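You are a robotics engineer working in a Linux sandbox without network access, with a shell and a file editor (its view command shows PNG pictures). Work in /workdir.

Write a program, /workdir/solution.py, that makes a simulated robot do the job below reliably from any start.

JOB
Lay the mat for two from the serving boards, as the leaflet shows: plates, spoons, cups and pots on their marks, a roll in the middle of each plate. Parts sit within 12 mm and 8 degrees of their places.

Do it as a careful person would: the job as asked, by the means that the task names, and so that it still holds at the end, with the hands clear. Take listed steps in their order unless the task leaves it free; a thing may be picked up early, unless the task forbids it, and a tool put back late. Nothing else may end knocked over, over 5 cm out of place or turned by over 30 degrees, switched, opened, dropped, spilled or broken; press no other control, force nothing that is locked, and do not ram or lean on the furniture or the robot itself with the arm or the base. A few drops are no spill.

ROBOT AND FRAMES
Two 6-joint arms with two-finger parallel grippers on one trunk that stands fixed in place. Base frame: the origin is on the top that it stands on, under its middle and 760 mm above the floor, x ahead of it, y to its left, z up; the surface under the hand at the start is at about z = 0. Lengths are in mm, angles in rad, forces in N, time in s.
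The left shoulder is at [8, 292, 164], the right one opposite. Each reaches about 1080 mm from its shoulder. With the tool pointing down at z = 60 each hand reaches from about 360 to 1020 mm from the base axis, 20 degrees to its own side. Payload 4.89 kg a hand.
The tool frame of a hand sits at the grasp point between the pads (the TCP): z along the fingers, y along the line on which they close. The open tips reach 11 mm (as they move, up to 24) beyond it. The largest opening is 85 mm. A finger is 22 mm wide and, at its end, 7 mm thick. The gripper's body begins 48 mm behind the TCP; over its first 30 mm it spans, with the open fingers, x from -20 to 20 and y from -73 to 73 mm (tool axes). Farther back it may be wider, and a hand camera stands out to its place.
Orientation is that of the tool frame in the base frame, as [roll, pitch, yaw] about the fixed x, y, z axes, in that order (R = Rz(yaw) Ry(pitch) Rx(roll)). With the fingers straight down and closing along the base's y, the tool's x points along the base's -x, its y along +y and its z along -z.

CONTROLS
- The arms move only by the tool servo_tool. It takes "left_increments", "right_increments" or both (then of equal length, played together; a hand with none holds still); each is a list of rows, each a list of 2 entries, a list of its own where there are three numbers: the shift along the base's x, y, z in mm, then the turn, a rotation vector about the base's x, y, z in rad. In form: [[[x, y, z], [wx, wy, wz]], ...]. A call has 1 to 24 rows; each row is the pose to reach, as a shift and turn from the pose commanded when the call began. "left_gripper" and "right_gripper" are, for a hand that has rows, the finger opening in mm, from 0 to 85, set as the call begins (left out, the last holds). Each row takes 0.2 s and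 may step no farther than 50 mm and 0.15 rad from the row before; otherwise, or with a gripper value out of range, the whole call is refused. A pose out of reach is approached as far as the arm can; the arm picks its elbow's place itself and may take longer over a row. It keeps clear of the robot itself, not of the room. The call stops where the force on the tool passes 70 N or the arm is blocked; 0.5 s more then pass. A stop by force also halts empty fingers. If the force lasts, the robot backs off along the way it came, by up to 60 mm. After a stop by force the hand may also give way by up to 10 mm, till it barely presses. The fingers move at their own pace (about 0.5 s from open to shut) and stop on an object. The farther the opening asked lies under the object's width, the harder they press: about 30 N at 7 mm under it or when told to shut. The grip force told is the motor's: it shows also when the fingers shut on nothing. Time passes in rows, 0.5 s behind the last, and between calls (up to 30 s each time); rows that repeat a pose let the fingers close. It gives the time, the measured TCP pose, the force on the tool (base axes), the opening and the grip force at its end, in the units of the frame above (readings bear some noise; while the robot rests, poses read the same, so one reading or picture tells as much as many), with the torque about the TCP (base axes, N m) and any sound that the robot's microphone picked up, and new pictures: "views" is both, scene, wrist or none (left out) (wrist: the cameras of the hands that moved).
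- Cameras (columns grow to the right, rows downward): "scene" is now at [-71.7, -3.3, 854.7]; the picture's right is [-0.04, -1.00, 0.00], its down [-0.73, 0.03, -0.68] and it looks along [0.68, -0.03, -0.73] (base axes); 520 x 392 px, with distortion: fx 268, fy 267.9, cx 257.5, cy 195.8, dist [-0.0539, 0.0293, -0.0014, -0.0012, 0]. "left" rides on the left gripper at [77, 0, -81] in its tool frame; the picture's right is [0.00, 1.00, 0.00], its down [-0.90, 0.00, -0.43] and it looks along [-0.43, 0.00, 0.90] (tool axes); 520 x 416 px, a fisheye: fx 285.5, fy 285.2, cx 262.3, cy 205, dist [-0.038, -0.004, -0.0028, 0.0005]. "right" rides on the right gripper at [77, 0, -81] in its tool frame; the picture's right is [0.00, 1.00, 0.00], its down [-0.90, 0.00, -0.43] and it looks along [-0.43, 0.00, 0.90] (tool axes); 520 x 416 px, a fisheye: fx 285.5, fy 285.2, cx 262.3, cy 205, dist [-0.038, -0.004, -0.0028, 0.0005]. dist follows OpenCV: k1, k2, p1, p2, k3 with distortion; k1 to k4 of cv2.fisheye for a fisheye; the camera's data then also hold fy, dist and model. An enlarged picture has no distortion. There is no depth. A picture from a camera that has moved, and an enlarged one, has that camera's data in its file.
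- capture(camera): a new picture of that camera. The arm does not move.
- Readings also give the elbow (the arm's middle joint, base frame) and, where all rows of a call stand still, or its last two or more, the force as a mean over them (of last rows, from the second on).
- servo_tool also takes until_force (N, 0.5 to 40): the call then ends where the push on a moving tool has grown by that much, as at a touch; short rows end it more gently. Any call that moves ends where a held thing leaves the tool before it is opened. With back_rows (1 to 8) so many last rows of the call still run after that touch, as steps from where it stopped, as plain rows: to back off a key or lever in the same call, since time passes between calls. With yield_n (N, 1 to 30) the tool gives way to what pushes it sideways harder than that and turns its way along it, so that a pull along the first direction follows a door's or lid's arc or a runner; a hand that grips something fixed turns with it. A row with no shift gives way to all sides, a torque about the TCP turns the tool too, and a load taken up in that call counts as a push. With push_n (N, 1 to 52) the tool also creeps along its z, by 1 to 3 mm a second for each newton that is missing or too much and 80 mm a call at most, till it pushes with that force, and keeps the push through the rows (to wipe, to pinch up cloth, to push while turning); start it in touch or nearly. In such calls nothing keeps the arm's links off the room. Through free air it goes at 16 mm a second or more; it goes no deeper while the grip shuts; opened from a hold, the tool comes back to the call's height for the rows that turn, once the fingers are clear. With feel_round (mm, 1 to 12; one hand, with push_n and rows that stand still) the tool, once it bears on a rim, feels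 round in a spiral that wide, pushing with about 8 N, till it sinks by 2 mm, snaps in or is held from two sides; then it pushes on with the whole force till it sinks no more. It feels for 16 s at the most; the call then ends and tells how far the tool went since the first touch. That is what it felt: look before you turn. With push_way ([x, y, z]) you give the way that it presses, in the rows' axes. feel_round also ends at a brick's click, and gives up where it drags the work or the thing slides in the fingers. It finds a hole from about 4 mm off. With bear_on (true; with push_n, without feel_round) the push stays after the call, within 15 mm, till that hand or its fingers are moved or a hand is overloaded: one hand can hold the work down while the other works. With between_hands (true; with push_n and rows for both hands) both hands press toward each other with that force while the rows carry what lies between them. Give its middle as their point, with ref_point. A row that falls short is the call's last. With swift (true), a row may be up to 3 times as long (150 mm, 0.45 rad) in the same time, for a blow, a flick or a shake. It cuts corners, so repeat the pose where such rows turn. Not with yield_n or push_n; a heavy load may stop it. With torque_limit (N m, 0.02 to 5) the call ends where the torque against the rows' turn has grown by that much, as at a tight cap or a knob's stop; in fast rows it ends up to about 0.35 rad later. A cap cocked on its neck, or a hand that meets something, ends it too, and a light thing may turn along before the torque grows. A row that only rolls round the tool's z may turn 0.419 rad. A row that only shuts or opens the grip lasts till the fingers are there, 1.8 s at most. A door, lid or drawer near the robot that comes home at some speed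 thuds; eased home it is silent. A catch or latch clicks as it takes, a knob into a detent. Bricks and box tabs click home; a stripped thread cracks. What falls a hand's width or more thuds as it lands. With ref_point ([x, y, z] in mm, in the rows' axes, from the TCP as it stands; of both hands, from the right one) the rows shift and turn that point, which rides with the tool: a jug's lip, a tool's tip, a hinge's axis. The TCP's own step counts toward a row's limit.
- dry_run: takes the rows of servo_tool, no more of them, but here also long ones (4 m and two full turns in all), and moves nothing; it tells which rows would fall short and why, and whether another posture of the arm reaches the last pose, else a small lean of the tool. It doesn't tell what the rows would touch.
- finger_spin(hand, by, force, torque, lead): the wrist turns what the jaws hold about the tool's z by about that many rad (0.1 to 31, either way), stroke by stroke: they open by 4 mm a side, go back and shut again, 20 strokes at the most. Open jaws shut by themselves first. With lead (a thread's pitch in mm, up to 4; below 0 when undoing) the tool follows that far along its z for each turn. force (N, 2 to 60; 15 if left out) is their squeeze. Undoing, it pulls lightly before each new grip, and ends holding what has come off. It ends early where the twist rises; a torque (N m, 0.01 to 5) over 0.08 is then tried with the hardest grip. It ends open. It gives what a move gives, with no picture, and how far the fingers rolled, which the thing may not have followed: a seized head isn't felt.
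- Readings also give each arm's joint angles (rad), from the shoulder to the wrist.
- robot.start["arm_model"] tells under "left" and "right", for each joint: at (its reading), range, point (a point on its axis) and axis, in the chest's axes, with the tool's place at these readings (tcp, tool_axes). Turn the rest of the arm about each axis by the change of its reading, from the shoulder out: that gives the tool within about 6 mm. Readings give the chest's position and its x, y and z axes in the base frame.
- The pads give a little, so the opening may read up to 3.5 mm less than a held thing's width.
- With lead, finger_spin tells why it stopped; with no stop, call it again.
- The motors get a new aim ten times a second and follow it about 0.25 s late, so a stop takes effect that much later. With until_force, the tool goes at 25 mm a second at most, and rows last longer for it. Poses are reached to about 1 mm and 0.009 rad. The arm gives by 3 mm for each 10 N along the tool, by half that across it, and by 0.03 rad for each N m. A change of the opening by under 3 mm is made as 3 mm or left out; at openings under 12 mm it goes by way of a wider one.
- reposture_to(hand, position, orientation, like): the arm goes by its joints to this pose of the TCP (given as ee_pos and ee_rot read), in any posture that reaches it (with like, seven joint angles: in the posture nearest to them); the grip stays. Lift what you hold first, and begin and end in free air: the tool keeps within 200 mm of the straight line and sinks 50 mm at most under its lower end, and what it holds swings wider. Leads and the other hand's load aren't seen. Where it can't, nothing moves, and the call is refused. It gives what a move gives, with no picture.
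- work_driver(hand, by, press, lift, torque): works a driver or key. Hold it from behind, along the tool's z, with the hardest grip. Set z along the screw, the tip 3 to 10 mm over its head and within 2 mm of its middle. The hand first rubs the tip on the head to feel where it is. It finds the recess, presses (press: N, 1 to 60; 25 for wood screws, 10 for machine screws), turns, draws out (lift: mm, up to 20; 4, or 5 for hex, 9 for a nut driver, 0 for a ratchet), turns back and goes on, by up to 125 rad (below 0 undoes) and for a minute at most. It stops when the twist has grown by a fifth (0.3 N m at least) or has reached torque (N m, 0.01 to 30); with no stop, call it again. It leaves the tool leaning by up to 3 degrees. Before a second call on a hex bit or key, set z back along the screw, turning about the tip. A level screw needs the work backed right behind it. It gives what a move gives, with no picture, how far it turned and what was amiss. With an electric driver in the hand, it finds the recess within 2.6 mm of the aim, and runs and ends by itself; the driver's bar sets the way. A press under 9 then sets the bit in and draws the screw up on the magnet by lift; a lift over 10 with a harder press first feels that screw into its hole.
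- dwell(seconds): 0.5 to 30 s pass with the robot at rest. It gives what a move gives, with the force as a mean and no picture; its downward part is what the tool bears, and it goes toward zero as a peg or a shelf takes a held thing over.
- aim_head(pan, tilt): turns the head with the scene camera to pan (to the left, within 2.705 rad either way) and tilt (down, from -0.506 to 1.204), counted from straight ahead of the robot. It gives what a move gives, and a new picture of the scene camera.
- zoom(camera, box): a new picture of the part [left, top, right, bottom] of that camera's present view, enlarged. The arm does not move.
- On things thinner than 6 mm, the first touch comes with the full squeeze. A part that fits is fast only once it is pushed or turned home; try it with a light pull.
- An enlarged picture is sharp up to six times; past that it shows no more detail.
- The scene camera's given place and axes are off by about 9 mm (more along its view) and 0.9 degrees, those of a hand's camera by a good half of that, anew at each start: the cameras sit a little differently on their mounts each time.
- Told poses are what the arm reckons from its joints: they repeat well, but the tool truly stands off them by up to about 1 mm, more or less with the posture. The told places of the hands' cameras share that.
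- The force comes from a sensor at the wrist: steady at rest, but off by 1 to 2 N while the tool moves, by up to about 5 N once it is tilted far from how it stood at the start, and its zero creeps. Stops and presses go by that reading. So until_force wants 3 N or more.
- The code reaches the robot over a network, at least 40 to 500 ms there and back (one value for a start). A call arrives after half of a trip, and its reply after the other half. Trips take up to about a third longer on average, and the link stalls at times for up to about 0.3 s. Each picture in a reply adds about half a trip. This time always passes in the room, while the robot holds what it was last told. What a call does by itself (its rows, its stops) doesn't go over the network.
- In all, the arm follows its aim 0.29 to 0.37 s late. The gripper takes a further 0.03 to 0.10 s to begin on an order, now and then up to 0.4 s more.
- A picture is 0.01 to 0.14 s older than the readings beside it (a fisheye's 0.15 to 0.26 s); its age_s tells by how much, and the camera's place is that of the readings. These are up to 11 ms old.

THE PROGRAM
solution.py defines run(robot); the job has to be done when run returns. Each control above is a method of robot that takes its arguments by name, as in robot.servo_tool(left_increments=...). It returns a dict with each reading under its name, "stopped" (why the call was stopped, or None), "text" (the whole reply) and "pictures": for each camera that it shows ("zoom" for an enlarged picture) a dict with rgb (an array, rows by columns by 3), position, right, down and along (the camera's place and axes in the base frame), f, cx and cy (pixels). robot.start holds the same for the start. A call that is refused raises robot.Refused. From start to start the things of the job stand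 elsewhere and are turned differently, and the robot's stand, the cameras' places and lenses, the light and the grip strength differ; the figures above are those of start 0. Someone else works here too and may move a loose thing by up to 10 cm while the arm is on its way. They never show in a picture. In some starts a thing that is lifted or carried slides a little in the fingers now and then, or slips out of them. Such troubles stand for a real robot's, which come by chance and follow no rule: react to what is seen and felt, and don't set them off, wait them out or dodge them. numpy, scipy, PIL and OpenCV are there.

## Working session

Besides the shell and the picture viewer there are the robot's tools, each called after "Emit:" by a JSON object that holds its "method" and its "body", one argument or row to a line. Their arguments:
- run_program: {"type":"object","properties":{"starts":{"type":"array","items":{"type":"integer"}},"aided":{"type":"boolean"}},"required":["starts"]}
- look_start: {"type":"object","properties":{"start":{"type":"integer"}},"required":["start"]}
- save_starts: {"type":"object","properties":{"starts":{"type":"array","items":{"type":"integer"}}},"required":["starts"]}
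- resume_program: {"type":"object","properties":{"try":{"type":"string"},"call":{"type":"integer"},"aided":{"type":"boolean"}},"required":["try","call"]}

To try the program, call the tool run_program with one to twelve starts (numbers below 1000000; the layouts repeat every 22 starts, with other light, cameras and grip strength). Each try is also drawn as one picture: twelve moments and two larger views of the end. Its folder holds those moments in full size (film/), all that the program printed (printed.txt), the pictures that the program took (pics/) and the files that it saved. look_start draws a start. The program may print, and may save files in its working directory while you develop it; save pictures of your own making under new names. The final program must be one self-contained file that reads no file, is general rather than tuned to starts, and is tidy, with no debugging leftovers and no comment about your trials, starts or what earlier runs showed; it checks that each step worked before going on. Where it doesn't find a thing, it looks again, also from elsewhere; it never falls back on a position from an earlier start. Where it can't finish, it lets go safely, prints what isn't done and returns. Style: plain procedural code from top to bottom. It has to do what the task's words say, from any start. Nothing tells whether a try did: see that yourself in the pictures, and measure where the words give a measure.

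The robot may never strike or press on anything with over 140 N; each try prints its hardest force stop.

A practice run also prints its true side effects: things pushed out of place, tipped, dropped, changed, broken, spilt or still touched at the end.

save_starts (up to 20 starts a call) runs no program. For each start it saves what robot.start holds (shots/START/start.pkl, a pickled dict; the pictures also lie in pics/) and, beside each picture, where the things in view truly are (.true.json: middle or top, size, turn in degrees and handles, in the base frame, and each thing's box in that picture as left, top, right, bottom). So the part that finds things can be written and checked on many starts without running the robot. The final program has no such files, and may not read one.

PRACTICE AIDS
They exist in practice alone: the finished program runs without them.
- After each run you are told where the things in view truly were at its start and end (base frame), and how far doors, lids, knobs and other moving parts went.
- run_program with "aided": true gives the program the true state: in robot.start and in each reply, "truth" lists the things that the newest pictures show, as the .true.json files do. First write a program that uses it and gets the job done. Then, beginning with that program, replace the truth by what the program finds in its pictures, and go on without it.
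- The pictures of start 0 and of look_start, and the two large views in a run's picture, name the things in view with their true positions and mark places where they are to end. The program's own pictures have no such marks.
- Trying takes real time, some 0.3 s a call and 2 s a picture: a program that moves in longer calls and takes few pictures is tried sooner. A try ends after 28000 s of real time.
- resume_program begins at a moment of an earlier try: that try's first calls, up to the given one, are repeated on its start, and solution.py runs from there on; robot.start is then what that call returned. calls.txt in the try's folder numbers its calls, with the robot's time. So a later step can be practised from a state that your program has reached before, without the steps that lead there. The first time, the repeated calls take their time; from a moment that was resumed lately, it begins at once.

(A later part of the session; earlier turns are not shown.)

```bash
cd /workdir && ls . src dev runs | head -80 && wc -l src/*.py && cat src/a_base.py
```

```text
.:
body.py
dev
kin.py
lib0.py
mont.py
pics
runs
shots
show.py
showd.py
solution.py
src
start0
summ.py
summ.txt
t1.py
t2.py
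t3.py
v

dev:
cal.pkl
common.py
layouts.pkl
layouts.py
mk.py
rolltop.npy
t_cal.py
t_cov.py
t_cp.py
t_dbg.py
t_dim.py
t_find.py
t_lie.py
t_marg.py
t_roll.py
t_sp.py

runs:
004_start2
005_start0
006_start12
007_start12
008_start8
009_start12
010_start12
011_start12
012_start12
013_start10
013_start17
014_start24
014_start27
014_start29
014_start32
014_start33
014_start39
014_start42
014_start43

src:
a_base.py
b_views.py
c_mat.py
e_find.py
f_plan.py
g_job.py
  240 src/a_base.py
   96 src/b_views.py
   87 src/c_mat.py
  216 src/e_find.py
  281 src/f_plan.py
  228 src/g_job.py
 1148 total
"""Lay the table mat for two in the leaflet's order: plates, spoons, cups, pots, rolls.

Each hand calibrates its camera on the mat's print and then serves the place on its own side.
Before every move the side is surveyed; the first part that is off its mark is fetched, and the
next survey checks it. Lengths are in mm, angles in rad, all in the robot's base frame.
"""
from itertools import product
from types import SimpleNamespace

import cv2
import numpy as np
from scipy.optimize import least_squares
from scipy.spatial import cKDTree
from scipy.spatial.transform import Rotation

SIDE = {"right": -1, "left": 1}
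UP = np.array([0.0, 0.0, 1.0])
DOWN = np.diag([-1.0, 1.0, -1.0])


class Trouble(Exception):
    """A step did not go as planned."""


# ---------------------------------------------------------------- geometry

def turn(axis, angle):
    """Rotation matrices about the axis "x", "y" or "z"."""
    return Rotation.from_rotvec(np.multiply.outer(angle, np.eye(3)["xyz".index(axis)])).as_matrix()


def heading(angle):
    """Level unit vectors."""
    return np.stack([np.cos(angle), np.sin(angle), np.zeros_like(angle)], -1)


def length(v):
    return np.sqrt((v * v).sum(-1))


def unit(v):
    return v / (length(v)[..., None] + 1e-9)


def wrap(angle, period=2 * np.pi):
    return (angle + period / 2) % period - period / 2


def angle_between(a, b):
    """The angle of the rotation from a to b."""
    return np.arccos(np.clip(((a * b).sum((-1, -2)) - 1) / 2, -1, 1))


def into_frame(frame, points):
    """Points as seen from a level frame (x, y, z, yaw)."""
    return (points - frame[:3]) @ turn("z", frame[3])


def from_frame(frame, points):
    return np.asarray(points, float) @ turn("z", frame[3]).T + frame[:3]


def placed(pose, points):
    """Points given in a body's frame, for one pose (position, rotation) of it or for rows of poses."""
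    return pose[0][..., None, :] + points @ np.swapaxes(pose[1], -1, -2)


def compose(pose, inner):
    """The pose of something that has the pose `inner` in a body's frame."""
    return pose[0] + pose[1] @ inner[0], pose[1] @ inner[1]


def chain(*paths):
    """Poses and rows of poses, joined into one path."""
    return (np.concatenate([np.reshape(p[0], (-1, 3)) for p in paths]),
            np.concatenate([np.reshape(p[1], (-1, 3, 3)) for p in paths]))


def raised(pose, height):
    return pose[0] + np.multiply.outer(height, UP), pose[1]


def yaw_of(direction):
    return np.arctan2(direction[..., 1], direction[..., 0])


# ---------------------------------------------------------------- the arms

# The left arm; the right one is its mirror image.
SHOULDER = np.array([60.0, 420.0, 164.0])
UPPER_ARM, FOREARM, ARM_OFFSET, WRIST_LINK, TOOL_LENGTH = 425.0, 392.0, 134.0, 100.0, 242.0
JOINT_LOW = np.array([-1.6, -0.9, 0.22, -0.6, 0.55, -2.98])
JOINT_HIGH = np.array([1.4, 1.6, 2.6, 4.0, 2.6, 2.98])


def arm_joints(hand, pos, rot):
    """Joint angles, elbow up, for rows of tool poses."""
    mirror = np.array([1, SIDE[hand], 1])
    tool_x, tool_z = rot[:, :, 0] * mirror, rot[:, :, 2] * mirror
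    wrist = pos * mirror - TOOL_LENGTH * tool_z - SHOULDER
    swing = -np.arctan2(wrist[:, 1], wrist[:, 0]) - np.arcsin(
        np.minimum(ARM_OFFSET / length(wrist[:, :2]), 1))
    ahead, aside = heading(-swing), heading(np.pi / 2 - swing)
    dip = np.arctan2(-(tool_z * ahead).sum(1), -tool_z[:, 2])
    link = np.cos(dip)[:, None] * ahead - np.sin(dip)[:, None] * UP
    wrist = wrist - WRIST_LINK * link
    out, high = (wrist * ahead).sum(1), wrist[:, 2]
    bend = np.arccos(np.clip(
        (out ** 2 + high ** 2 - UPPER_ARM ** 2 - FOREARM ** 2) / (2 * UPPER_ARM * FOREARM), -1, 1))
    lean = np.arctan2(out, high) - np.arctan2(FOREARM * np.sin(bend), UPPER_ARM + FOREARM * np.cos(bend))
    nod = np.arccos(np.clip(-(tool_z * aside).sum(1), -1, 1))
    roll = np.arctan2((np.cross(link, tool_x) * tool_z).sum(1), -(link * tool_x).sum(1))
    return np.stack([swing, lean, bend, lean + bend - dip, nod, roll], 1)


def arm_shape(hand, joints):
    """Tool positions, tool rotations and the points elbow, wrist 1, 2, 3 for rows of joint angles."""
    swing, lean, bend, flex, nod, roll = (joints[:, i, None] for i in range(6))
    ahead, aside = heading(-swing[:, 0]), heading(np.pi / 2 - swing[:, 0])
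    dip = lean + bend - flex
    link = np.cos(dip) * ahead - np.sin(dip) * UP
    tool_z = -np.cos(nod) * aside - np.sin(nod) * (np.sin(dip) * ahead + np.cos(dip) * UP)
    tool_x = -np.cos(roll) * link + np.sin(roll) * np.cross(tool_z, link)
    elbow = SHOULDER + UPPER_ARM * (np.sin(lean) * ahead + np.cos(lean) * UP)
    first = elbow + FOREARM * (np.sin(lean + bend) * ahead + np.cos(lean + bend) * UP)
    second = first - ARM_OFFSET * aside
    third = second + WRIST_LINK * link
    mirror = np.array([1, SIDE[hand], 1])
    tool_x, tool_z = tool_x * mirror, tool_z * mirror
    rot = np.stack([tool_x, np.cross(tool_z, tool_x), tool_z], 2)
    return third * mirror + TOOL_LENGTH * tool_z, rot, np.stack([elbow, first, second, third], 1) * mirror


def tip_reach(opening):
    """How far the finger tips stand out beyond the grasp point."""
    return np.sqrt(57.0 ** 2 - (opening / 2 - 5.5) ** 2) - 32.3


def hand_balls(opening):
    """Balls (x, y, z, radius) in the tool frame that cover the hand, its camera and its wrist."""
    tip, half = tip_reach(opening), opening / 2
    knuckle = 63 + 14 * opening / 85
    balls = [(50, 0, -110, 20)] + [(0, 0, -back, 45) for back in (115, 145, 180, 215, 250, 280)]
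    for side in (-1, 1):
        balls += [(x, side * (half + 3.5), tip - back, 4) for x in (-7, 0, 7) for back in (4, 10, 16)]
        balls += [(x, side * (half + 7), tip - back, 7.5) for x in (-4.5, 4.5) for back in (23, 33)]
        for x in (-6, 6):
            balls += [(x, side * (half + 16), tip - 50, 14), (x, side * ((half + knuckle) / 2 + 2), tip - 70, 15),
                      (x, side * (knuckle - 14), tip - 92, 15)]
        balls += [(0, side * 20, -70, 22), (-44, side * 8, -105, 26), (82, side * 8, -102, 27)]
    return np.array(balls)


def arm_balls(hand, path, opening):
    """Centres (for each pose of the path) and radii of balls that cover the hand and the forearm."""
    elbow, first, second, third = arm_shape(hand, arm_joints(hand, *path))[2].transpose(1, 0, 2)
    links = [first + share * (elbow - first) for share in (0, 0.12, 0.24, 0.36, 0.5, 0.65)]
    links += [first + share * (second - first) for share in (-0.2, 0.33, 0.66)]
    links += [second + share * (third - second) for share in (-0.25, 0.1, 0.5)]
    balls = hand_balls(opening)
    return (np.concatenate([placed(path, balls[:, :3]), np.stack(links, 1)], 1),
            np.r_[balls[:, 3], np.full(len(links), 52.0)])


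def within_reach(hand, path):
    joints = arm_joints(hand, *path)
    return ((joints > JOINT_LOW) & (joints < JOINT_HIGH)).all(1)


def straight(*poses, spacing=12.0):
    """A path (positions, rotations) along straight lines through the poses."""
    pieces = []
    for start, end in zip(poses, poses[1:]):
        spin = Rotation.from_matrix(end[1] @ start[1].T).as_rotvec()
        share = np.linspace(0, 1, int(max(length(end[0] - start[0]), 150 * length(spin)) / spacing) + 2)[1:, None]
        pieces.append((start[0] + share * (end[0] - start[0]), Rotation.from_rotvec(share * spin).as_matrix() @ start[1]))
    return chain(*pieces)


def by_joints(hand, start, end, rear=0.0):
    """The path between two poses on which all joints turn evenly, the arm rearing up by an angle meanwhile."""
    first, last = arm_joints(hand, *chain(start, end))
    up = rear * np.array([0, -1, 0, -1, 0, 0])
    stops = [first, first + up, last + up, last]
    joints = [np.linspace(a, b, int(np.abs(b - a) @ [50, 50, 30, 15, 15, 10]) + 2) for a, b in zip(stops, stops[1:])]
    return arm_shape(hand, np.concatenate(joints))[:2]


# ---------------------------------------------------------------- commands

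def hand_pose(job, hand):
    return (np.array(job.readings[hand + "_ee_pos"], float),
            Rotation.from_euler("xyz", job.readings[hand + "_ee_rot"]).as_matrix())


def play(job, hand, poses, opening=None, **options):
    """One servo call through the given poses. Gives the reason if it was stopped."""
    pos, rot = hand_pose(job, hand)
    options[hand + "_increments"] = [
        [(p - pos).tolist(), Rotation.from_matrix(r @ rot.T).as_rotvec().tolist()] for p, r in poses]
    if opening is not None:
        options[hand + "_gripper"] = float(opening)
    job.readings.update(job.robot.servo_tool(**options))
    return job.readings["stopped"]


def follow(job, hand, path, step=40.0, opening=None):
    """Run along a path in rows of at most `step` mm, starting and ending gently."""
    pos, rot = chain(hand_pose(job, hand), path)
    spins = Rotation.from_matrix(rot[1:] @ rot[:-1].transpose(0, 2, 1)).as_rotvec()
    cost = np.maximum(length(np.diff(pos, axis=0)) / step, length(spins) / min(0.13, step / 220)) + 1e-9
    marks = np.r_[0, np.cumsum(cost)]
    count = int(np.ceil(marks[-1])) + 2
    pace = np.minimum(1, 0.4 * np.minimum(np.arange(count) + 1, np.arange(count, 0, -1)))
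    poses = []
    for at in np.cumsum(pace) / pace.sum() * marks[-1]:
        i = min(np.searchsorted(marks, at) - 1, len(cost) - 1)
        share = (at - marks[i]) / cost[i]
        poses.append((pos[i] + share * (pos[i + 1] - pos[i]),
                      Rotation.from_rotvec(share * spins[i]).as_matrix() @ rot[i]))
    poses.append(poses[-1])
    for rows in np.array_split(np.arange(len(poses)), (len(poses) + 21) // 22):
        stopped = play(job, hand, [poses[i] for i in rows], opening)
        now = hand_pose(job, hand)
        if stopped or length(now[0] - poses[rows[-1]][0]) > 8 or angle_between(now[1], poses[rows[-1]][1]) > 0.08:
            raise Trouble(f"the {hand} hand was held up on its way ({stopped})")


def creep(job, hand, poses, force):
    """Go slowly along straight lines through the poses. Gives the reason if a touch ended it early."""
    rows = list(zip(*straight(hand_pose(job, hand), *poses, spacing=6)))
    for first in range(0, len(rows), 24):
        stopped = play(job, hand, rows[first:first + 24], until_force=force)
        if stopped:
            return stopped
    return None


def set_fingers(job, hand, opening):
    play(job, hand, [hand_pose(job, hand)] * 4, opening)
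```

```bash
cd /workdir && cat src/b_views.py src/c_mat.py
```

```text
# ---------------------------------------------------------------- pictures

# Tints, as the logarithms of red / green and green / blue under white light.
STEEL, CRUST, GREEN = (0.0, 0.03), (0.28, 0.68), (-0.72, 0.57)
WOOD, MAT_RED, FLASK_ORANGE = (0.13, 0.28), (0.70, 0.08), (0.65, 1.15)


def make_view(picture, pose, opening, side):
    """A hand camera's picture with its corrected camera, its tints and edges, and where it sees freely."""
    view = SimpleNamespace(
        told=(np.array(picture["position"], float), np.array([picture[k] for k in ("right", "down", "along")])),
        focal=np.array([picture["f"], picture.get("fy", picture["f"])]),
        middle=np.array([picture["cx"], picture["cy"]]),
        fisheye=picture["dist"] if picture.get("model") == "fisheye" else None)
    correct(view, side.correction)
    view.logs = np.log(cv2.GaussianBlur(picture["rgb"].astype(np.float32), (0, 0), 1.0) + 12)
    view.tint = -np.diff(view.logs, axis=2) - side.white
    view.free = np.zeros(view.logs.shape[:2], np.float32)
    view.free[3:-3, 3:-3] = 1
    for ball in hand_balls(opening):
        centre = pose[0] + pose[1] @ ball[:3]
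        if ball[2] > -60:
            size = view.focal[0] * (ball[3] + 3) / ((centre - view.place) @ view.axes[2])
            cv2.circle(view.free, project(view, centre).astype(int).tolist(), int(size), 0, -1)
    leaflet = side.leaflet[(side.leaflet - view.place) @ view.axes[2] > 30]
    if view.fisheye is None and len(leaflet) > 2:
        cv2.fillConvexPoly(view.free, cv2.convexHull(project(view, leaflet).astype(np.int32)), 0)
    sharp = edge_field(view.logs, 0.012) * view.free[..., None]
    view.edges = (cv2.GaussianBlur(sharp, (0, 0), 2.5), sharp)
    return view


def take_view(job, hand, wide=False):
    if wide:
        picture = job.robot.capture(camera=hand)["pictures"][hand]
    else:
        picture = job.robot.zoom(camera=hand, box=[122, 30, 402, 290])["pictures"]["zoom"]
    return make_view(picture, hand_pose(job, hand), job.readings[hand + "_width"], job.sides[hand])


def edge_field(image, faint):
    """Cosine and sine of twice the direction across the edges, scaled to at most 1 on an edge's crest."""
    across, down = cv2.Sobel(image, -1, 1, 0) / 8, cv2.Sobel(image, -1, 0, 1) / 8
    slope = np.sqrt((across ** 2 + down ** 2).sum(2)) + 1e-6
    scale = slope * (cv2.dilate(slope, np.ones((5, 5))) + faint)
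    return np.dstack([(across ** 2 - down ** 2).sum(2) / scale, (2 * across * down).sum(2) / scale])


def edge_pattern(steps):
    """What the edge field shows on lines that run along these pixel steps."""
    across, down = unit(steps).T
    return np.stack([down ** 2 - across ** 2, -2 * across * down], 1)


def correct(view, correction):
    """Shift (mm) and turn (mrad) the told camera in its own axes."""
    view.place = view.told[0] + correction[:3] @ view.told[1]
    view.axes = Rotation.from_rotvec(correction[3:] / 1000).as_matrix().T @ view.told[1]


def project(view, points):
    local = (points - view.place) @ view.axes.T
    flat = local[..., :2] / np.maximum(local[..., 2:], 1e-3)
    if view.fisheye is not None:
        radius = length(flat)[..., None] + 1e-9
        angle = np.arctan(radius)
        flat = flat / radius * angle * np.polyval([*view.fisheye[::-1], 1], angle ** 2)
    return np.clip(flat * view.focal + view.middle, -9999, 9999)


def sample(image, pixels):
    """The image's values at pixel positions; zero outside."""
    grid = pixels.reshape(-1, pixels.shape[-2], 2).astype(np.float32)
    return cv2.remap(image, grid, None, cv2.INTER_LINEAR).reshape(pixels.shape[:-1] + image.shape[2:])


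def level_grid(low, high, cell, height):
    xs, ys = np.meshgrid(np.arange(low[0], high[0], cell), np.arange(low[1], high[1], cell), indexing="ij")
    return np.dstack([xs, ys, np.full(xs.shape, float(height))])


def tint_match(tint, wanted):
    """1 for the wanted tint, falling to 0 for others."""
    return np.exp(-((tint - wanted) ** 2).sum(-1) / (2 * (0.09 + 0.13 * length(np.array(wanted))) ** 2))


def tint_map(views, grid, wanted):
    """How well the tint at each point of a grid matches, over the views that see it."""
    total, weight = 0.0, 0.01
    for view in views:
        pixels = project(view, grid)
        free = sample(view.free, pixels)
        total, weight = total + free * tint_match(sample(view.tint, pixels), wanted), weight + free
    return total / weight


# ---------------------------------------------------------------- the mat and the boards

MAT_HALF, MAT_TOP = np.array([150.0, 310.0]), 4.0
BOARD_HALF, BOARD_TOP = np.array([170.0, 150.0]), 8.0
TABLE_AREA = (300, -1000), (1200, 1000)
# The print, from the mat's middle: ovals as (x, y, half length, half width).
PRINTED_OVALS = [(25.5, -182, 117, 117), (25.5, -182, 70, 70), (25.5, 118, 117, 117), (25.5, 118, 70, 70),
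                 (-108.7, -36.4, 31, 31), (-108.7, 264, 31, 31), (-118.7, 39.6, 22, 22), (-118.6, -277.3, 22, 22),
                 (-20.5, -36.3, 29.2, 21.9), (-20.5, 264.2, 29.2, 21.9)]


def printed_lines():
    """Points on the mat's printed lines and the directions across them."""
    points, across = [], []
    for x, y, a, b in PRINTED_OVALS:
        ring = heading(np.linspace(0, 2 * np.pi, 48, endpoint=False))
        points.append(ring * [a, b, 0] + [x, y, 0])
        across.append(ring)
    for axis, side in product((0, 1), (-1, 1)):
        out, along = np.eye(3)[axis], np.eye(3)[1 - axis]
        points.append(side * (MAT_HALF[axis] - 2.5) * out + np.linspace(-0.93, 0.93, 48)[:, None] * along * MAT_HALF[1 - axis])
        across.append(np.tile(out, (48, 1)))
    return np.concatenate(points), np.concatenate(across)


def spot_sheet(views, tint, half, top, area):
    """The rough frame of the rectangle of this tint and half size that fits best in the area, or None."""
    grid = level_grid(*area, 4, top)
    tinted = tint_map(views, grid, tint)
    reach = 4 * int(length(half) / 4 + 8)
    patch = level_grid((-reach, -reach), (reach + 1, reach + 1), 4, 0)
    best, frame = 0.12, None
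    for yaw in np.linspace(-0.6, 0.6, 41):
        beyond = (np.abs(patch @ turn("z", yaw))[..., :2] - half).max(2)
        shape = (beyond < 0) - 2.0 * ((beyond > 0) & (beyond < 16))
        fit = cv2.filter2D(tinted, -1, shape / (beyond < 0).sum(), borderType=cv2.BORDER_CONSTANT)
        if fit.max() > best:
            best, frame = fit.max(), np.r_[grid.reshape(-1, 3)[fit.argmax()], yaw]
    return frame


def fit_print(views, frame, correction=None):
    """Fit the mat's frame, and the camera's correction if one is given, to the printed lines.

    Gives both, and the share of the lines in view that were found where the fit puts them.
    """
    points, across = printed_lines()
    values = np.r_[frame[[0, 1, 3]], [] if correction is None else correction]

    def pixels_of(values, shifts):
        mat = np.array([values[0], values[1], MAT_TOP, values[2]])
        for view in views:
            if correction is not None:
                correct(view, values[3:])
            yield project(view, from_frame(mat, points[:, None] + shifts[:, None] * across[:, None]))

    def misfits(values):
        parts = [((pixels[rows, 0] - seen) * normal).sum(1)
                 for pixels, (rows, seen, normal) in zip(pixels_of(values, np.zeros(1)), found)]
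        return np.concatenate(parts + [values[3:] / 10])

    for reach in (18, 14, 9, 5, 3, 3):
        found, in_view = [], 0
        for view, pixels in zip(views, pixels_of(values, np.arange(-reach - 4, reach + 4.1, 0.25))):
            light, clear = sample(view.logs, pixels)[..., 1], sample(view.free, pixels).min(1) > 0.99
            ridge = light[:, 16:-16] - np.maximum(light[:, :-32], light[:, 32:])
            peak = np.where(ridge >= 0.7 * ridge.max(1, keepdims=True), light[:, 16:-16], 0).argmax(1) + 16
            rows = np.flatnonzero(clear & (ridge.max(1) > 0.15))
            along = project(view, from_frame(np.array([values[0], values[1], MAT_TOP, values[2]]),
                                             points[rows] + np.cross(UP, across[rows]))) - pixels[rows, pixels.shape[1] // 2]
            found.append((rows, pixels[rows, peak[rows]], unit(along[:, ::-1] * [1, -1])))
            in_view += clear.sum()
        fit = least_squares(misfits, values, loss="cauchy", f_scale=reach / 4, x_scale="jac")
        values = fit.x
    share = (np.abs(misfits(values)) < 1.5).sum() / max(in_view, 200)
    return np.array([values[0], values[1], MAT_TOP, values[2]]), values[3:], share


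def ground(side, points):
    """The height of the board, the mat or the table under the points."""
    if side.board is None:
        return np.full(points.shape[:-1], BOARD_TOP)
    on_mat, on_board = ((np.abs(into_frame(frame, points)[..., :2]) < half + 3).all(-1)
                        for frame, half in ((side.mat, MAT_HALF), (side.board, BOARD_HALF)))
    return np.maximum(on_mat * MAT_TOP, on_board * BOARD_TOP)
```

```bash
cd /workdir && cat src/e_find.py
```

```text
# ---------------------------------------------------------------- the parts and how they look

def ring(radius, z, count=40):
    """A closed loop around the z axis."""
    return heading(np.linspace(0, 2 * np.pi, count + 1)) * radius + z * UP


def evenly(line, spacing):
    """Points at even distances along a line."""
    marks = np.r_[0, np.cumsum(length(np.diff(line, axis=0)))]
    at = np.linspace(0, marks[-1], int(marks[-1] / spacing) + 2)
    return np.stack([np.interp(at, marks, column) for column in line.T], 1)


def spots(*rings):
    return np.concatenate([ring(radius, z, 6)[1:] for radius, z in rings])


def rounded_box(a, b, z):
    loop = ring(1, 0)
    return (loop / np.cbrt((np.abs(loop) ** 3).sum(1, keepdims=True)) * [a, b, 0]) @ turn("z", -0.03) + z * UP


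SECTORS = 8
LYING = turn("y", np.pi / 2)
HANDLE_EDGE = np.array([(-86, 1, -5), (-80, 4, -4), (-68, 5.8, -2), (-48, 6.5, 1), (-25, 5.7, 4), (0, 4.1, 6), (28, 3, 7)])
ROLL_GROOVE = np.array([(-16, -14, 17), (-8, -15, 17), (0, -14, 17), (7, -9, 17), (11, -5, 17)])

# Each part in its own frame (origin in its middle, z up): half its height, the loops that span its
# hull, the edges that show on top, spots of known tint, and the height of its plainest outline.
PARTS = {
    "plate": SimpleNamespace(
        size=(115, 115, 13.5), hull=[], level=11, tint=STEEL, spots=spots((60, -11), (102, 11)),
        edges=[ring(114.3, 12), ring(90.5, 8), ring(73, -8), ring(46.5, -10.5)]),
    "spoon": SimpleNamespace(
        size=(87, 20, 8.5), hull=[], level=4, tint=STEEL,
        spots=np.r_[spots((8, 3), (14, 3)) + [60, 0, 0], HANDLE_EDGE[2:] * [1, 0, 1]],
        edges=[ring(1, 4) * [26.5, 20.3, 1] + [60, 0, 0], HANDLE_EDGE[1:], HANDLE_EDGE[1:] * [1, -1, 1],
               np.r_[HANDLE_EDGE[2::-1], HANDLE_EDGE[:3] * [1, -1, 1]]]),
    "cup": SimpleNamespace(
        size=(27.5, 27.5, 36), hull=[ring(27.3, 35.5), ring(23.5, -34)], level=35, tint=STEEL, spots=spots((7, 29), (16, 29)),
        edges=[ring(26.3, 35)]),
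    "salt pot": SimpleNamespace(
        size=(18, 18, 37), hull=[ring(11, 37), ring(17.3, 31), ring(18, 10), ring(18, -36)], level=32, tint=STEEL,
        spots=spots((5, 35), (12, 33)), edges=[ring(17.3, 32)]),
    "toothpick pot": SimpleNamespace(
        size=(18, 18, 37), hull=[ring(17.5, 37), ring(18, 20), ring(17, -36)], level=35, tint=GREEN,
        spots=spots((5, 29), (12, 29)), edges=[ring(17.2, 37)]),
    "roll": SimpleNamespace(
        size=(35.5, 27, 20.5), level=-3, tint=CRUST, spots=spots((8, 5), (20, 0)) * [1.35, 1, 1], edges=[],
        hull=[rounded_box(*size) for size in ((32, 21.5, -20), (32.5, 24, -14), (34.7, 26.9, -5), (33.7, 26.6, 4),
                                              (28.5, 23.5, 12), (16, 14, 18))]),
}


def outline(kind, pose, view):
    """Where edges should show (in the part's frame), their pattern, and weights for groups of them.

    The part's plainest line makes one group for each sector, and each further line one more.
    """
    part, (pos, rot) = PARTS[kind], pose
    lines = list(part.edges)
    if part.hull:
        body = np.concatenate(part.hull)
        corners = cv2.convexHull(project(view, pos + body @ rot.T).astype(np.float32), returnPoints=False)[:, 0]
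        hull = body[np.r_[corners, corners[0]]]
        lines = lines + [hull] if rot[2, 2] > 0.7 else [hull]
    lines = [evenly(line, 12 if kind == "plate" else 3) for line in lines]
    steps = np.concatenate([np.diff(project(view, pos + line @ rot.T), axis=0) for line in lines])
    points = np.concatenate([(line[1:] + line[:-1]) / 2 for line in lines])
    number = np.concatenate([np.full(len(line) - 1, i) for i, line in enumerate(lines)])
    out = ((points - lines[0].mean(0)) / (np.ptp(lines[0], axis=0) + 1)) @ rot.T
    group = np.where(number > 0, SECTORS - 1 + number, np.arctan2(out[:, 1], out[:, 0]) // (2 * np.pi / SECTORS) % SECTORS)
    groups = np.arange(SECTORS + len(lines) - 1)[:, None] == group
    return points, edge_pattern(steps), groups / np.maximum(groups.sum(1, keepdims=True), 1)


def verdict(groups, tint, floor):
    """One score from the agreement of each group of edges and of the tint."""
    logs = np.log(np.maximum(groups, floor))
    rest = logs[SECTORS:] if len(logs) > SECTORS else logs
    return np.exp(0.65 * logs[:SECTORS].mean(0) + 0.35 * rest.mean(0)) * (0.15 + 0.85 * tint ** 2)


def match(views, kind, pose, positions, rotations, sharp=True):
    """How well the pictures agree with each of many poses near `pose`, from 0 to about 1."""
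    part, sums, counts = PARTS[kind], 0.02, 0.15
    for view in views:
        if (pose[0] - view.place) @ view.axes[2] < 40:
            continue
        points, pattern, groups = outline(kind, pose, view)
        seen, spots_seen = (sample(view.free, project(view, pose[0] + p @ pose[1].T)) for p in (points, part.spots))
        if seen.mean() < 0.15:
            continue
        field, tints = (sample(image, project(view, positions[:, None] + p @ rotations.transpose(0, 2, 1)))
                        for image, p in ((view.edges[sharp], points), (view.tint, part.spots)))
        edges = (field * pattern).sum(2)
        if sharp:
            edges = 1.4 * edges ** 3 / (length(field) + 1e-6)
        sums = sums + np.vstack([groups * seen @ edges.T, tint_match(tints, part.tint) @ spots_seen])
        counts = counts + np.r_[groups @ seen, spots_seen.sum()][:, None]
    if np.isscalar(sums):
        return np.zeros(len(positions))
    means = sums / counts
    return verdict(means[:-1], means[-1], 0.02 if sharp else 0.05) * at_rest(kind, positions, rotations)


def lowest(kind, positions, rotations):
    """The height of the part's lowest point."""
    part = PARTS[kind]
    if not part.hull:
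        return positions[..., 2] - part.size[2]
    return positions[..., 2] + (rotations[..., 2, :] @ np.concatenate(part.hull).T).min(-1)


def at_rest(kind, positions, rotations):
    """1 for poses in which a part rests flat on the table, the mat or a board; less for others."""
    gap = np.maximum(np.abs(lowest(kind, positions, rotations) - 4) - 4, 0)
    tilt = np.arccos(np.clip(rotations[..., 2, 2], -1, 1))
    return (0.7 + 0.3 * np.exp(-(gap / 6) ** 2)) * (0.8 + 0.2 * np.exp(-(wrap(tilt, np.pi / 2) / 0.3) ** 2))


def refine(views, kind, poses, spread):
    """Climb from each pose to the best one nearby, dropping the weaker ones on the way.

    `spread` is the first width of the search along and about x, y and z.
    """
    random = np.random.default_rng(0)
    tries = [SimpleNamespace(kind=kind, pose=pose, cloud=np.diag(np.square(spread))) for pose in poses]
    for stage, keep in enumerate((40, 20, 12, 8, 6, 4, 3, 2, 2, 2, 2, 1)):
        for this in tries:
            steps = random.multivariate_normal(np.zeros(6), this.cloud, 160, method="eigh")
            rotations = Rotation.from_rotvec(steps[:, 3:]).as_matrix() @ this.pose[1]
            scores = match(views, kind, this.pose, this.pose[0] + steps[:, :3], rotations, stage > 2)
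            best = steps[np.argsort(-scores)[:20]]
            this.pose = this.pose[0] + best[:, :3].mean(0), Rotation.from_rotvec(best[:, 3:].mean(0)).as_matrix() @ this.pose[1]
            this.cloud, this.score = 0.25 * this.cloud + 0.75 * best.T @ best / len(best), scores.max()
        tries = sorted(tries, key=lambda this: -this.score)[:keep]
    return tries[0]


def likely_poses(views, kind, area, height, rotations, count):
    """The best poses from a search over the whole area, in the pictures laid flat at the outline's height."""
    part, cell = PARTS[kind], 2.0
    lift = part.level * rotations[0][2, 2]
    grid = level_grid(*area, cell, height + lift)
    layers, weight = np.zeros(grid.shape, np.float32), np.zeros(grid.shape[:2], np.float32)
    for view in views:
        pixels = project(view, grid)
        free = cv2.erode(sample(view.free, pixels), np.ones((3, 3)))
        found = np.dstack([edge_field(sample(view.logs, pixels), 0.025), tint_match(sample(view.tint, pixels), part.tint)])
        layers, weight = layers + found * free[..., None], weight + free
    layers = cv2.GaussianBlur(layers / (weight[..., None] + 0.3), (0, 0), 1.0)
    above = SimpleNamespace(place=1e4 * UP, axes=np.array([[0, 1, 0], [1, 0, 0], [0, 0, -1]]), focal=1e4 / cell,
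                            middle=0, fisheye=None)
    margin = 64
    layers = np.stack([np.pad(layer, margin) for layer in cv2.split(layers)])

    def moved(points):
        for column, row in np.rint(project(above, points)).astype(int) + margin:
            yield layers[:, row:row + grid.shape[0], column:column + grid.shape[1]]

    scores = []
    for rot in rotations:
        points, pattern, groups = outline(kind, (np.zeros(3), rot), above)
        edges = [m[0] * p[0] + m[1] * p[1] for m, p in zip(moved(points @ rot.T), pattern.astype(np.float32))]
        tint = np.mean([m[2] for m in moved(part.spots @ rot.T)], 0)
        scores.append(verdict(np.tensordot(groups.astype(np.float32), edges, 1) + 0.1, tint, 0.1))
    scores = np.array(scores)
    peaks = np.argwhere(scores == [cv2.dilate(layer, np.ones((9, 9))) for layer in scores])
    poses = []
    for which, i, j in peaks[np.argsort(-scores[tuple(peaks.T)])[:30 * count]]:
        if sum(length(grid[i, j] - lift * UP - pos) < 25 for pos, _ in poses) < 4:
            poses.append((grid[i, j] - lift * UP, rotations[which]))
    return poses[:count]


def find(views, kind, area, expected, taken):
    """The part's pose, or None. It is sought where expected, then all over the area but for the places taken."""
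    size, yaws = PARTS[kind].size, {"spoon": np.arange(0, 2 * np.pi, 0.1), "roll": np.arange(0, np.pi, 0.25)}
    lean, spin = {"plate": (0.01, 0), "spoon": (0.02, 0.05), "roll": (0.05, 0.12)}.get(kind, (0.06, 0.04))
    best = SimpleNamespace(score=0.19, pose=None)

    def attempt(poses, spread, trust):
        poses = [pose for pose in poses if all(length((pose[0] - other)[:2]) > 30 for other in taken)]
        found = refine(views, kind, poses, (spread, spread, 3, lean, lean, spin)) if poses else None
        if found and trust * found.score > best.score:
            best.score, best.pose = trust * found.score, found.pose

    attempt(expected, 4, 1)
    if best.score < 0.27:
        attempt(likely_poses(views, kind, area, size[2] + 6, turn("z", yaws.get(kind, np.zeros(1))), 24), 3, 1)
    if best.score < 0.25 and size[2] > size[0]:
        poses = likely_poses(views, kind, area, size[0] + 3, turn("z", np.arange(0, 2 * np.pi, 0.17)) @ LYING, 50)
        attempt(poses + [(pos, turn("z", np.pi) @ rot) for pos, rot in poses], 6, 0.8)
    return best.pose


def straightened(side, views, kind, pose):
    """The pose without the slight tilt that comes of noise; a roll's knot tells which way round it is."""
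    pos, rot = pose
    if rot[2, 2] < 0.7:
        return pos, turn("z", yaw_of(rot[:, 2])) @ LYING
    level = turn("z", yaw_of(rot[:, 0]))
    if kind == "roll":
        light = [sum(sample(view.logs, project(view, placed((pos, way), ROLL_GROOVE)))[:, 1].sum() for view in views
                     if sample(view.free, project(view, placed((pos, level), ring(20, 17)))).min() > 0.9)
                 for way in (level, turn("z", np.pi) @ level)]
        return pos, level if light[0] <= light[1] else turn("z", np.pi) @ level
    if kind == "plate":
        under = ground(side, pos + ring(30, 0)) + PARTS[kind].size[2]
        if np.ptp(under) == 0 and abs(under[0] - pos[2]) < 6:
            pos = np.r_[pos[:2], under[0]]
    return pos, level if kind == "spoon" or rot[2, 2] > np.cos(0.09) else rot
```

```bash
cd /workdir && cat src/f_plan.py
```

```text
# ---------------------------------------------------------------- room to move

ROOMY = 45.0
PLATE_PROFILE = [(0, -11.5), (71, -11.5), (90, 10), (115, 12.5)]


def lofted(loops, spacing):
    """Points on the surface that is stretched over a row of loops."""
    points = []
    for a, b in zip(loops, loops[1:]):
        for share in np.linspace(0, 1, int(length(b - a).max() / spacing) + 2):
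            points.append(evenly(a + share * (b - a), spacing))
    return np.concatenate(points)


def skin(kind, spacing):
    """Points on a part's surface, in its own frame."""
    part = PARTS[kind]
    if kind == "plate":
        return lofted([ring(radius, z) for radius, z in PLATE_PROFILE], spacing)
    if kind == "spoon":
        bowl = lofted([part.edges[0], ring(0, -8) + [60, 0, 0]], spacing)
        return np.concatenate([bowl] + [evenly(line, spacing) for line in part.edges[1:]])
    return lofted([part.hull[0] * UP] + part.hull + [part.hull[-1] * UP], spacing)


def leaflet_skin(mat):
    """The leaflet stands along the mat's near edge, leaning back on its props."""
    wedge = np.array([(-153, 0, -4), (-249, 0, 284), (-262, 0, 284), (-298, 0, -4), (-153, 0, -4)], float)
    return from_frame(mat, lofted([wedge * UP + [-255, -212, 0], wedge - [0, 212, 0], wedge + [0, 212, 0],
                                   wedge * UP + [-255, 212, 0]], 8))


def obstacles(job, hand, without=None):
    """A search tree of surface points for each thing that stands about."""
    side = job.sides[hand]
    clouds = {key: placed(pose, skin(key[1], 4)) for key, pose in job.parts.items() if key != without}
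    clouds.update(leaflet=side.leaflet, flask=side.flask)
    return {name: cKDTree(points) for name, points in clouds.items() if len(points)}


def gaps(trees, centres, radii):
    """For each obstacle and each pose, the least gap to the balls."""
    result = np.full((len(trees),) + centres.shape[:2], ROOMY)
    radii = np.broadcast_to(radii, centres.shape[:2])
    for row, tree in zip(result, trees.values()):
        near = length(centres - np.clip(centres, tree.mins, tree.maxes)) - radii < ROOMY
        row[near] = tree.query(centres[near], distance_upper_bound=ROOMY + radii.max())[0] - radii[near]
    return np.minimum(result.min(2), ROOMY)


def headroom(side, centres, radii):
    """For each pose, the balls' height over the ground and over the clutter around the work space."""
    x, y, _ = np.moveaxis(into_frame(side.mat, centres), -1, 0)
    clutter = np.select([(np.abs(y) + radii > 770) & (x - radii < -60), x - radii < -312, x - radii < -260], [265, 90, 48], 0)
    return (centres[..., 2] - radii - np.maximum(clutter, ground(side, centres))).min(1)


def travel(job, hand, goal, opening):
    """Take the empty hand to a pose, high over everything."""
    trees, options = obstacles(job, hand), []
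    for rear in (0, 0.12, 0.25, 0.4):
        path = by_joints(hand, hand_pose(job, hand), goal, rear)
        centres, radii = arm_balls(hand, path, 85)
        gap = np.min([*gaps(trees, centres, radii), headroom(job.sides[hand], centres, radii) + 10,
                      (centres[..., 2] - radii).min(1) - 70, np.full(len(centres), 25)], 0)
        options.append((min(gap[0], gap[-1]) - gap.min() + 5 * rear, gap.min(), path))
    _, gap, path = min(options, key=lambda option: option[0])
    if gap < -15:
        raise Trouble(f"the {hand} hand finds no free way")
    follow(job, hand, path, opening=opening)


# ---------------------------------------------------------------- planning a move

# Finger openings: to come down around the part, to hold it, the width then felt, and to let it go.
FINGERS = {"plate": (24, 0, 14, 24), "spoon": (22, 0, 8, 17), "cup": (74, 44, 54, 66),
           "salt pot": (56, 27, 36, 48), "toothpick pot": (56, 27, 36, 48), "roll": (72, 48, 50, 62)}
RIM_SLIDE = 45.0
HOVER_HEIGHT = 140.0


def is_lying(pose):
    return pose[1][2, 2] < 0.7


def stances(kind, pose):
    """All the poses that look the same as this one: a standing round part may be spun about its axis."""
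    if kind in ("spoon", "roll") or is_lying(pose):
        return chain(pose)
    return chain(*[(pose[0], pose[1] @ turn("z", yaw)) for yaw in np.arange(24) * np.pi / 12])


def grips(side, kind, pose):
    """The ways to hold a part, as tool poses in its frame, each with its cost."""
    if kind == "plate":
        for slope, spin in product((0.57, 0.7), (-np.pi / 2, np.pi / 2)):
            rot = turn("y", slope - np.pi / 2) @ DOWN
            depth, gap = 41 - 23 * slope - tip_reach(12), 25 * np.sin(slope) - 0.9
            yield ([-115, 0, 11] + depth * rot[:, 2] - (gap / 2 + 1.5) * rot[:, 0], rot @ turn("z", spin)), 0
        return
    if is_lying(pose):
        height, leans = 6, np.radians([45, 55, 65, 90, 105, 120])
    else:
        height, leans = {"spoon": (4, [-0.3, 0, 0.3]), "roll": (7, [-0.3, 0, 0.3])}.get(kind, (16, [0, 0.25, 0.5]))
    floor = max(ground(side, pose[0] + ring(32, 0)).max() + 2.5, lowest(kind, *pose) + 1.5)
    balls = hand_balls(FINGERS[kind][2])
    for lean, spin in product(leans, (0, np.pi)):
        rot = turn("y", -lean) @ DOWN @ turn("z", spin)
        tool = compose(pose, (height * UP, rot))
        short = max(floor - (placed(tool, balls[:, :3])[:, 2] - balls[:, 3]).min(), 0)
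        yield (height * UP + short / tool[1][2, 2] * rot[:, 2], rot), 20 * abs(lean - (0.8 if is_lying(pose) else 0))


def approach(kind, tool):
    """The poses on the way in: hovering, and down beside the part. A plate's rim is then taken from the side."""
    entry = tool[0] - (RIM_SLIDE if kind == "plate" else 0) * tool[1][..., 2], tool[1]
    return raised(entry, np.maximum(HOVER_HEIGHT - entry[0][..., 2], 60)), entry


def rate_stops(job, key, trees, poses, grip, opening, setting_down):
    """The cost of taking or leaving the part in each pose, and which obstacles are in the way there."""
    hand, kind = key
    tool = compose(poses, grip)
    hover, entry = approach(kind, tool)
    path = chain(tool, *[(a[0] + share * (b[0] - a[0]), tool[1])
                         for a, b, share in [(tool, entry, 0.5)] + [(entry, hover, s) for s in (0, 0.2, 0.4, 0.7, 1)]])
    centres, radii = arm_balls(hand, path, opening)
    possible = (within_reach(hand, path) & (headroom(job.sides[hand], centres, radii) > 0)).reshape(7, -1).all(0)
    gap = np.zeros((len(trees), len(possible)))
    gap[:, possible] = gaps(trees, centres[np.tile(possible, 7)], radii).reshape(len(trees), 7, -1).min(1)
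    for i, name in enumerate(trees):
        if name in job.parts and possible.any() and (kind, name[1]) != ("roll", "plate"):
            room = own_room(job, key, name, trees[name], poses, setting_down)
            gap[i] = np.minimum(gap[i], room)
    toll = np.array([[shifting_cost(job, key, name)] for name in trees])
    cost = np.where(gap < 1.5, toll, 60 * np.exp(-gap / 7)).sum(0)
    return np.where(possible, cost, np.inf), gap < 1.5


def own_room(job, key, name, tree, poses, setting_down):
    """The gap between the part, going straight up or down, and another one. A plate leaves room to take that one."""
    points = placed(poses, skin(key[1], 7))
    if not setting_down:
        above = tree.data[tree.data[:, 2] > points[0, :, 2].max() - 8]
        return ROOMY if not len(above) or cKDTree(above[:, :2]).query(points[0, :, :2])[0].min() > 2.5 else 0.0
    spare = 18 if key[1] == "plate" and not on_mark(job, name) else 2
    return cKDTree(tree.data[:, :2]).query(points[..., :2], distance_upper_bound=70)[0].min(1) - spare


def shifting_cost(job, key, name):
    """The cost of having to clear an obstacle away first."""
    if name not in job.parts or name[1] == "plate":
        return np.inf
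    return 3000 if on_mark(job, name) else 1000


def load_points(kind, grip):
    """Points on the held part, in its frame. A plate pinched by its rim sags."""
    if kind != "plate":
        return skin(kind, 7)
    points, rim = skin(kind, 16), np.array([-110, 0, 11])
    sag = turn("y", np.arcsin(-grip[1][2, 2]) - 0.22)
    return np.r_[points, (points - rim) @ sag.T + rim]


def carry_path(job, key, trees, start, goal, grip):
    """The cost and the tool's path for carrying a part: as low as is safe, and keeping it upright."""
    hand, kind = key
    top = start[1] @ goal[1].T @ UP
    tip = unit(np.cross(top, UP)) * np.arccos(np.clip(top[2], -1, 1))
    yaw = yaw_of((goal[1] @ (Rotation.from_rotvec(tip).as_matrix() @ start[1]).T)[:, 0])
    load, best = load_points(kind, grip), (np.inf, None)
    all_known = all(other in job.parts for other in MARKS if other[0] == hand)
    lifts = (125, 160, 200, 235) if kind == "plate" else (25, 45, 70, 100, 130) if all_known else (110, 140)
    for lift, spin, timing in product(lifts, (yaw, yaw - np.copysign(2 * np.pi, yaw)), ((0, 1), (0, 0.5), (0.5, 1))):
        cost = 0.2 * lift + 3 * abs(spin) + (timing != (0, 1))
        if cost > best[0]:
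            continue
        share = np.linspace(0, 1, int(max(length(goal[0] - start[0]) / 12, 14 * abs(spin), 14 * length(tip))) + 3)
        turned = np.interp(share, timing, (0, 1))
        pos = start[0] + share[:, None] * (goal[0] - start[0])
        pos[:, 2] = max(start[0][2], goal[0][2]) + lift
        poses = pos, turn("z", spin * turned) @ Rotation.from_rotvec(turned[:, None] * tip).as_matrix() @ start[1]
        path = compose(poses, grip)
        if not within_reach(hand, path).all():
            continue
        centres, radii = arm_balls(hand, path, FINGERS[kind][2])
        if headroom(job.sides[hand], centres, radii).min() < 8 or placed(poses, load)[..., 2].min() < BOARD_TOP + 8:
            continue
        gap = min(gaps(trees, centres, radii).min(), gaps(trees, placed(poses, load), 4).min())
        cost += 150 * np.exp(-gap / 10)
        if gap > 3 and cost < best[0]:
            best = cost, path
    return best


def plan_move(job, key, goals):
    """The best way to take a part to one of the goals (pose, cost), or None. It may name parts to clear away first."""
    hand, kind = key
    trees, starts = obstacles(job, hand, key), stances(kind, job.parts[key])
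    ends = chain(*[stances(kind, pose) for pose, _ in goals])
    end_costs = np.repeat([cost for _, cost in goals], len(ends[0]) // len(goals))
    options = []
    for grip, grip_cost in grips(job.sides[hand], kind, job.parts[key]):
        take, before = rate_stops(job, key, trees, starts, grip, FINGERS[kind][0], False)
        leave, after = rate_stops(job, key, trees, ends, grip, FINGERS[kind][3], True)
        first, last = (arm_joints(hand, *compose(poses, grip)) for poses in (starts, ends))
        costs = take[:, None] + leave + end_costs + grip_cost + 3 * np.abs(first[:, None] - last).sum(2)
        for i, j in zip(*np.unravel_index(np.argsort(costs, None)[:8], costs.shape)):
            options.append(SimpleNamespace(
                key=key, grip=grip, cost=costs[i, j], start=(starts[0][i], starts[1][i]), goal=(ends[0][j], ends[1][j]),
                blockers=[name for name, flag in zip(trees, before[:, i] | after[:, j]) if flag]))
    plans = []
    for plan in sorted(options, key=lambda option: option.cost):
        if np.isfinite(plan.cost) and len(plans) < 4:
            others = {name: tree for name, tree in trees.items() if name not in plan.blockers}
            cost, plan.path = carry_path(job, key, others, plan.start, plan.goal, plan.grip)
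            plan.cost += cost
            if plan.path is not None:
                plans.append(plan)
    return min(plans, key=lambda plan: plan.cost, default=None)


def parking_goals(job, key, rotations, keep_free):
    """Flat spots on the mat or the board, clear of other things, of the marks served earlier and of `keep_free`."""
    hand, kind = key
    side, order = job.sides[hand], list(MARKS)
    clouds = [tree.data for tree in obstacles(job, hand, key).values()] + [keep_free]
    clouds += [placed(mark_pose(job, other), skin(other[1], 6)) for other in order[:order.index(key)]]
    others, goals = cKDTree(np.concatenate(clouds)[:, :2]), []
    for (frame, half), rot in product(((side.mat, MAT_HALF), (side.board, BOARD_HALF)), rotations):
        if frame is None:
            continue
        centres = from_frame(frame, level_grid(-half, half, 12, -lowest(kind, np.zeros(3), rot)).reshape(-1, 3))
        points = centres[:, None] + skin(kind, 14) @ rot.T
        fits = ((np.abs(into_frame(frame, points)[..., :2]) < half - 10).all((1, 2))
                & (SIDE[hand] * into_frame(side.mat, centres)[:, 1] > -50)
                & (length(centres - mark_pose(job, key)[0]) > 40) & (length(centres - job.parts[key][0]) > 30))
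        room = np.minimum(others.query(points[fits, :, :2], distance_upper_bound=60)[0].min(1, initial=60), 60)
        goals += [((pos, rot), 200 * np.exp(-gap / 15) + 0.04 * length(pos - job.parts[key][0]))
                  for pos, gap in zip(centres[fits], room) if gap > 10]
    chosen = []
    for pose, cost in sorted(goals, key=lambda goal: goal[1]):
        if all(length(pose[0] - other[0]) > 40 or angle_between(pose[1], other[1]) > 0.1 for other, _ in chosen):
            chosen.append((pose, cost))
        if len(chosen) == (6 if len(rotations) == 1 else 60):
            break
    return chosen


def plan_parking(job, key, keep_free):
    """A move that puts a part aside; one that lies on its side is stood up, or else laid where that is easy."""
    level = turn("z", np.arange(16) * np.pi / 8)
    choices = [level if key[1] in ("spoon", "roll") else level[:1]]
    if is_lying(job.parts[key]):
        choices.append(level[6:11] @ LYING)
    for rotations in choices:
        goals = parking_goals(job, key, rotations, keep_free)
        plan = plan_move(job, key, goals) if goals else None
        if plan:
            return plan
    return None


def next_move(job, key):
    """The next move on the way to getting a part onto its mark, or None."""
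    pos, rot = mark_pose(job, key)
    goals = [((pos + shift * rot[:, 1], rot), 8 * abs(shift)) for shift in ((0, -3, 3) if key[1] == "spoon" else (0,))]
    keep_free = np.zeros((0, 3))
    plan = plan_move(job, key, goals) or plan_parking(job, key, keep_free)
    for _ in range(3):
        if not plan or not plan.blockers:
            return plan
        tools = chain(compose(plan.start, plan.grip), compose(plan.goal, plan.grip))
        balls = arm_balls(plan.key[0], chain(tools, approach(plan.key[1], tools)[1]), 60)[0].reshape(-1, 3)
        keep_free = np.r_[keep_free, balls[balls[:, 2] < 110], placed(plan.goal, skin(plan.key[1], 8))]
        plan = plan_parking(job, plan.blockers[0], keep_free)
    return None
```

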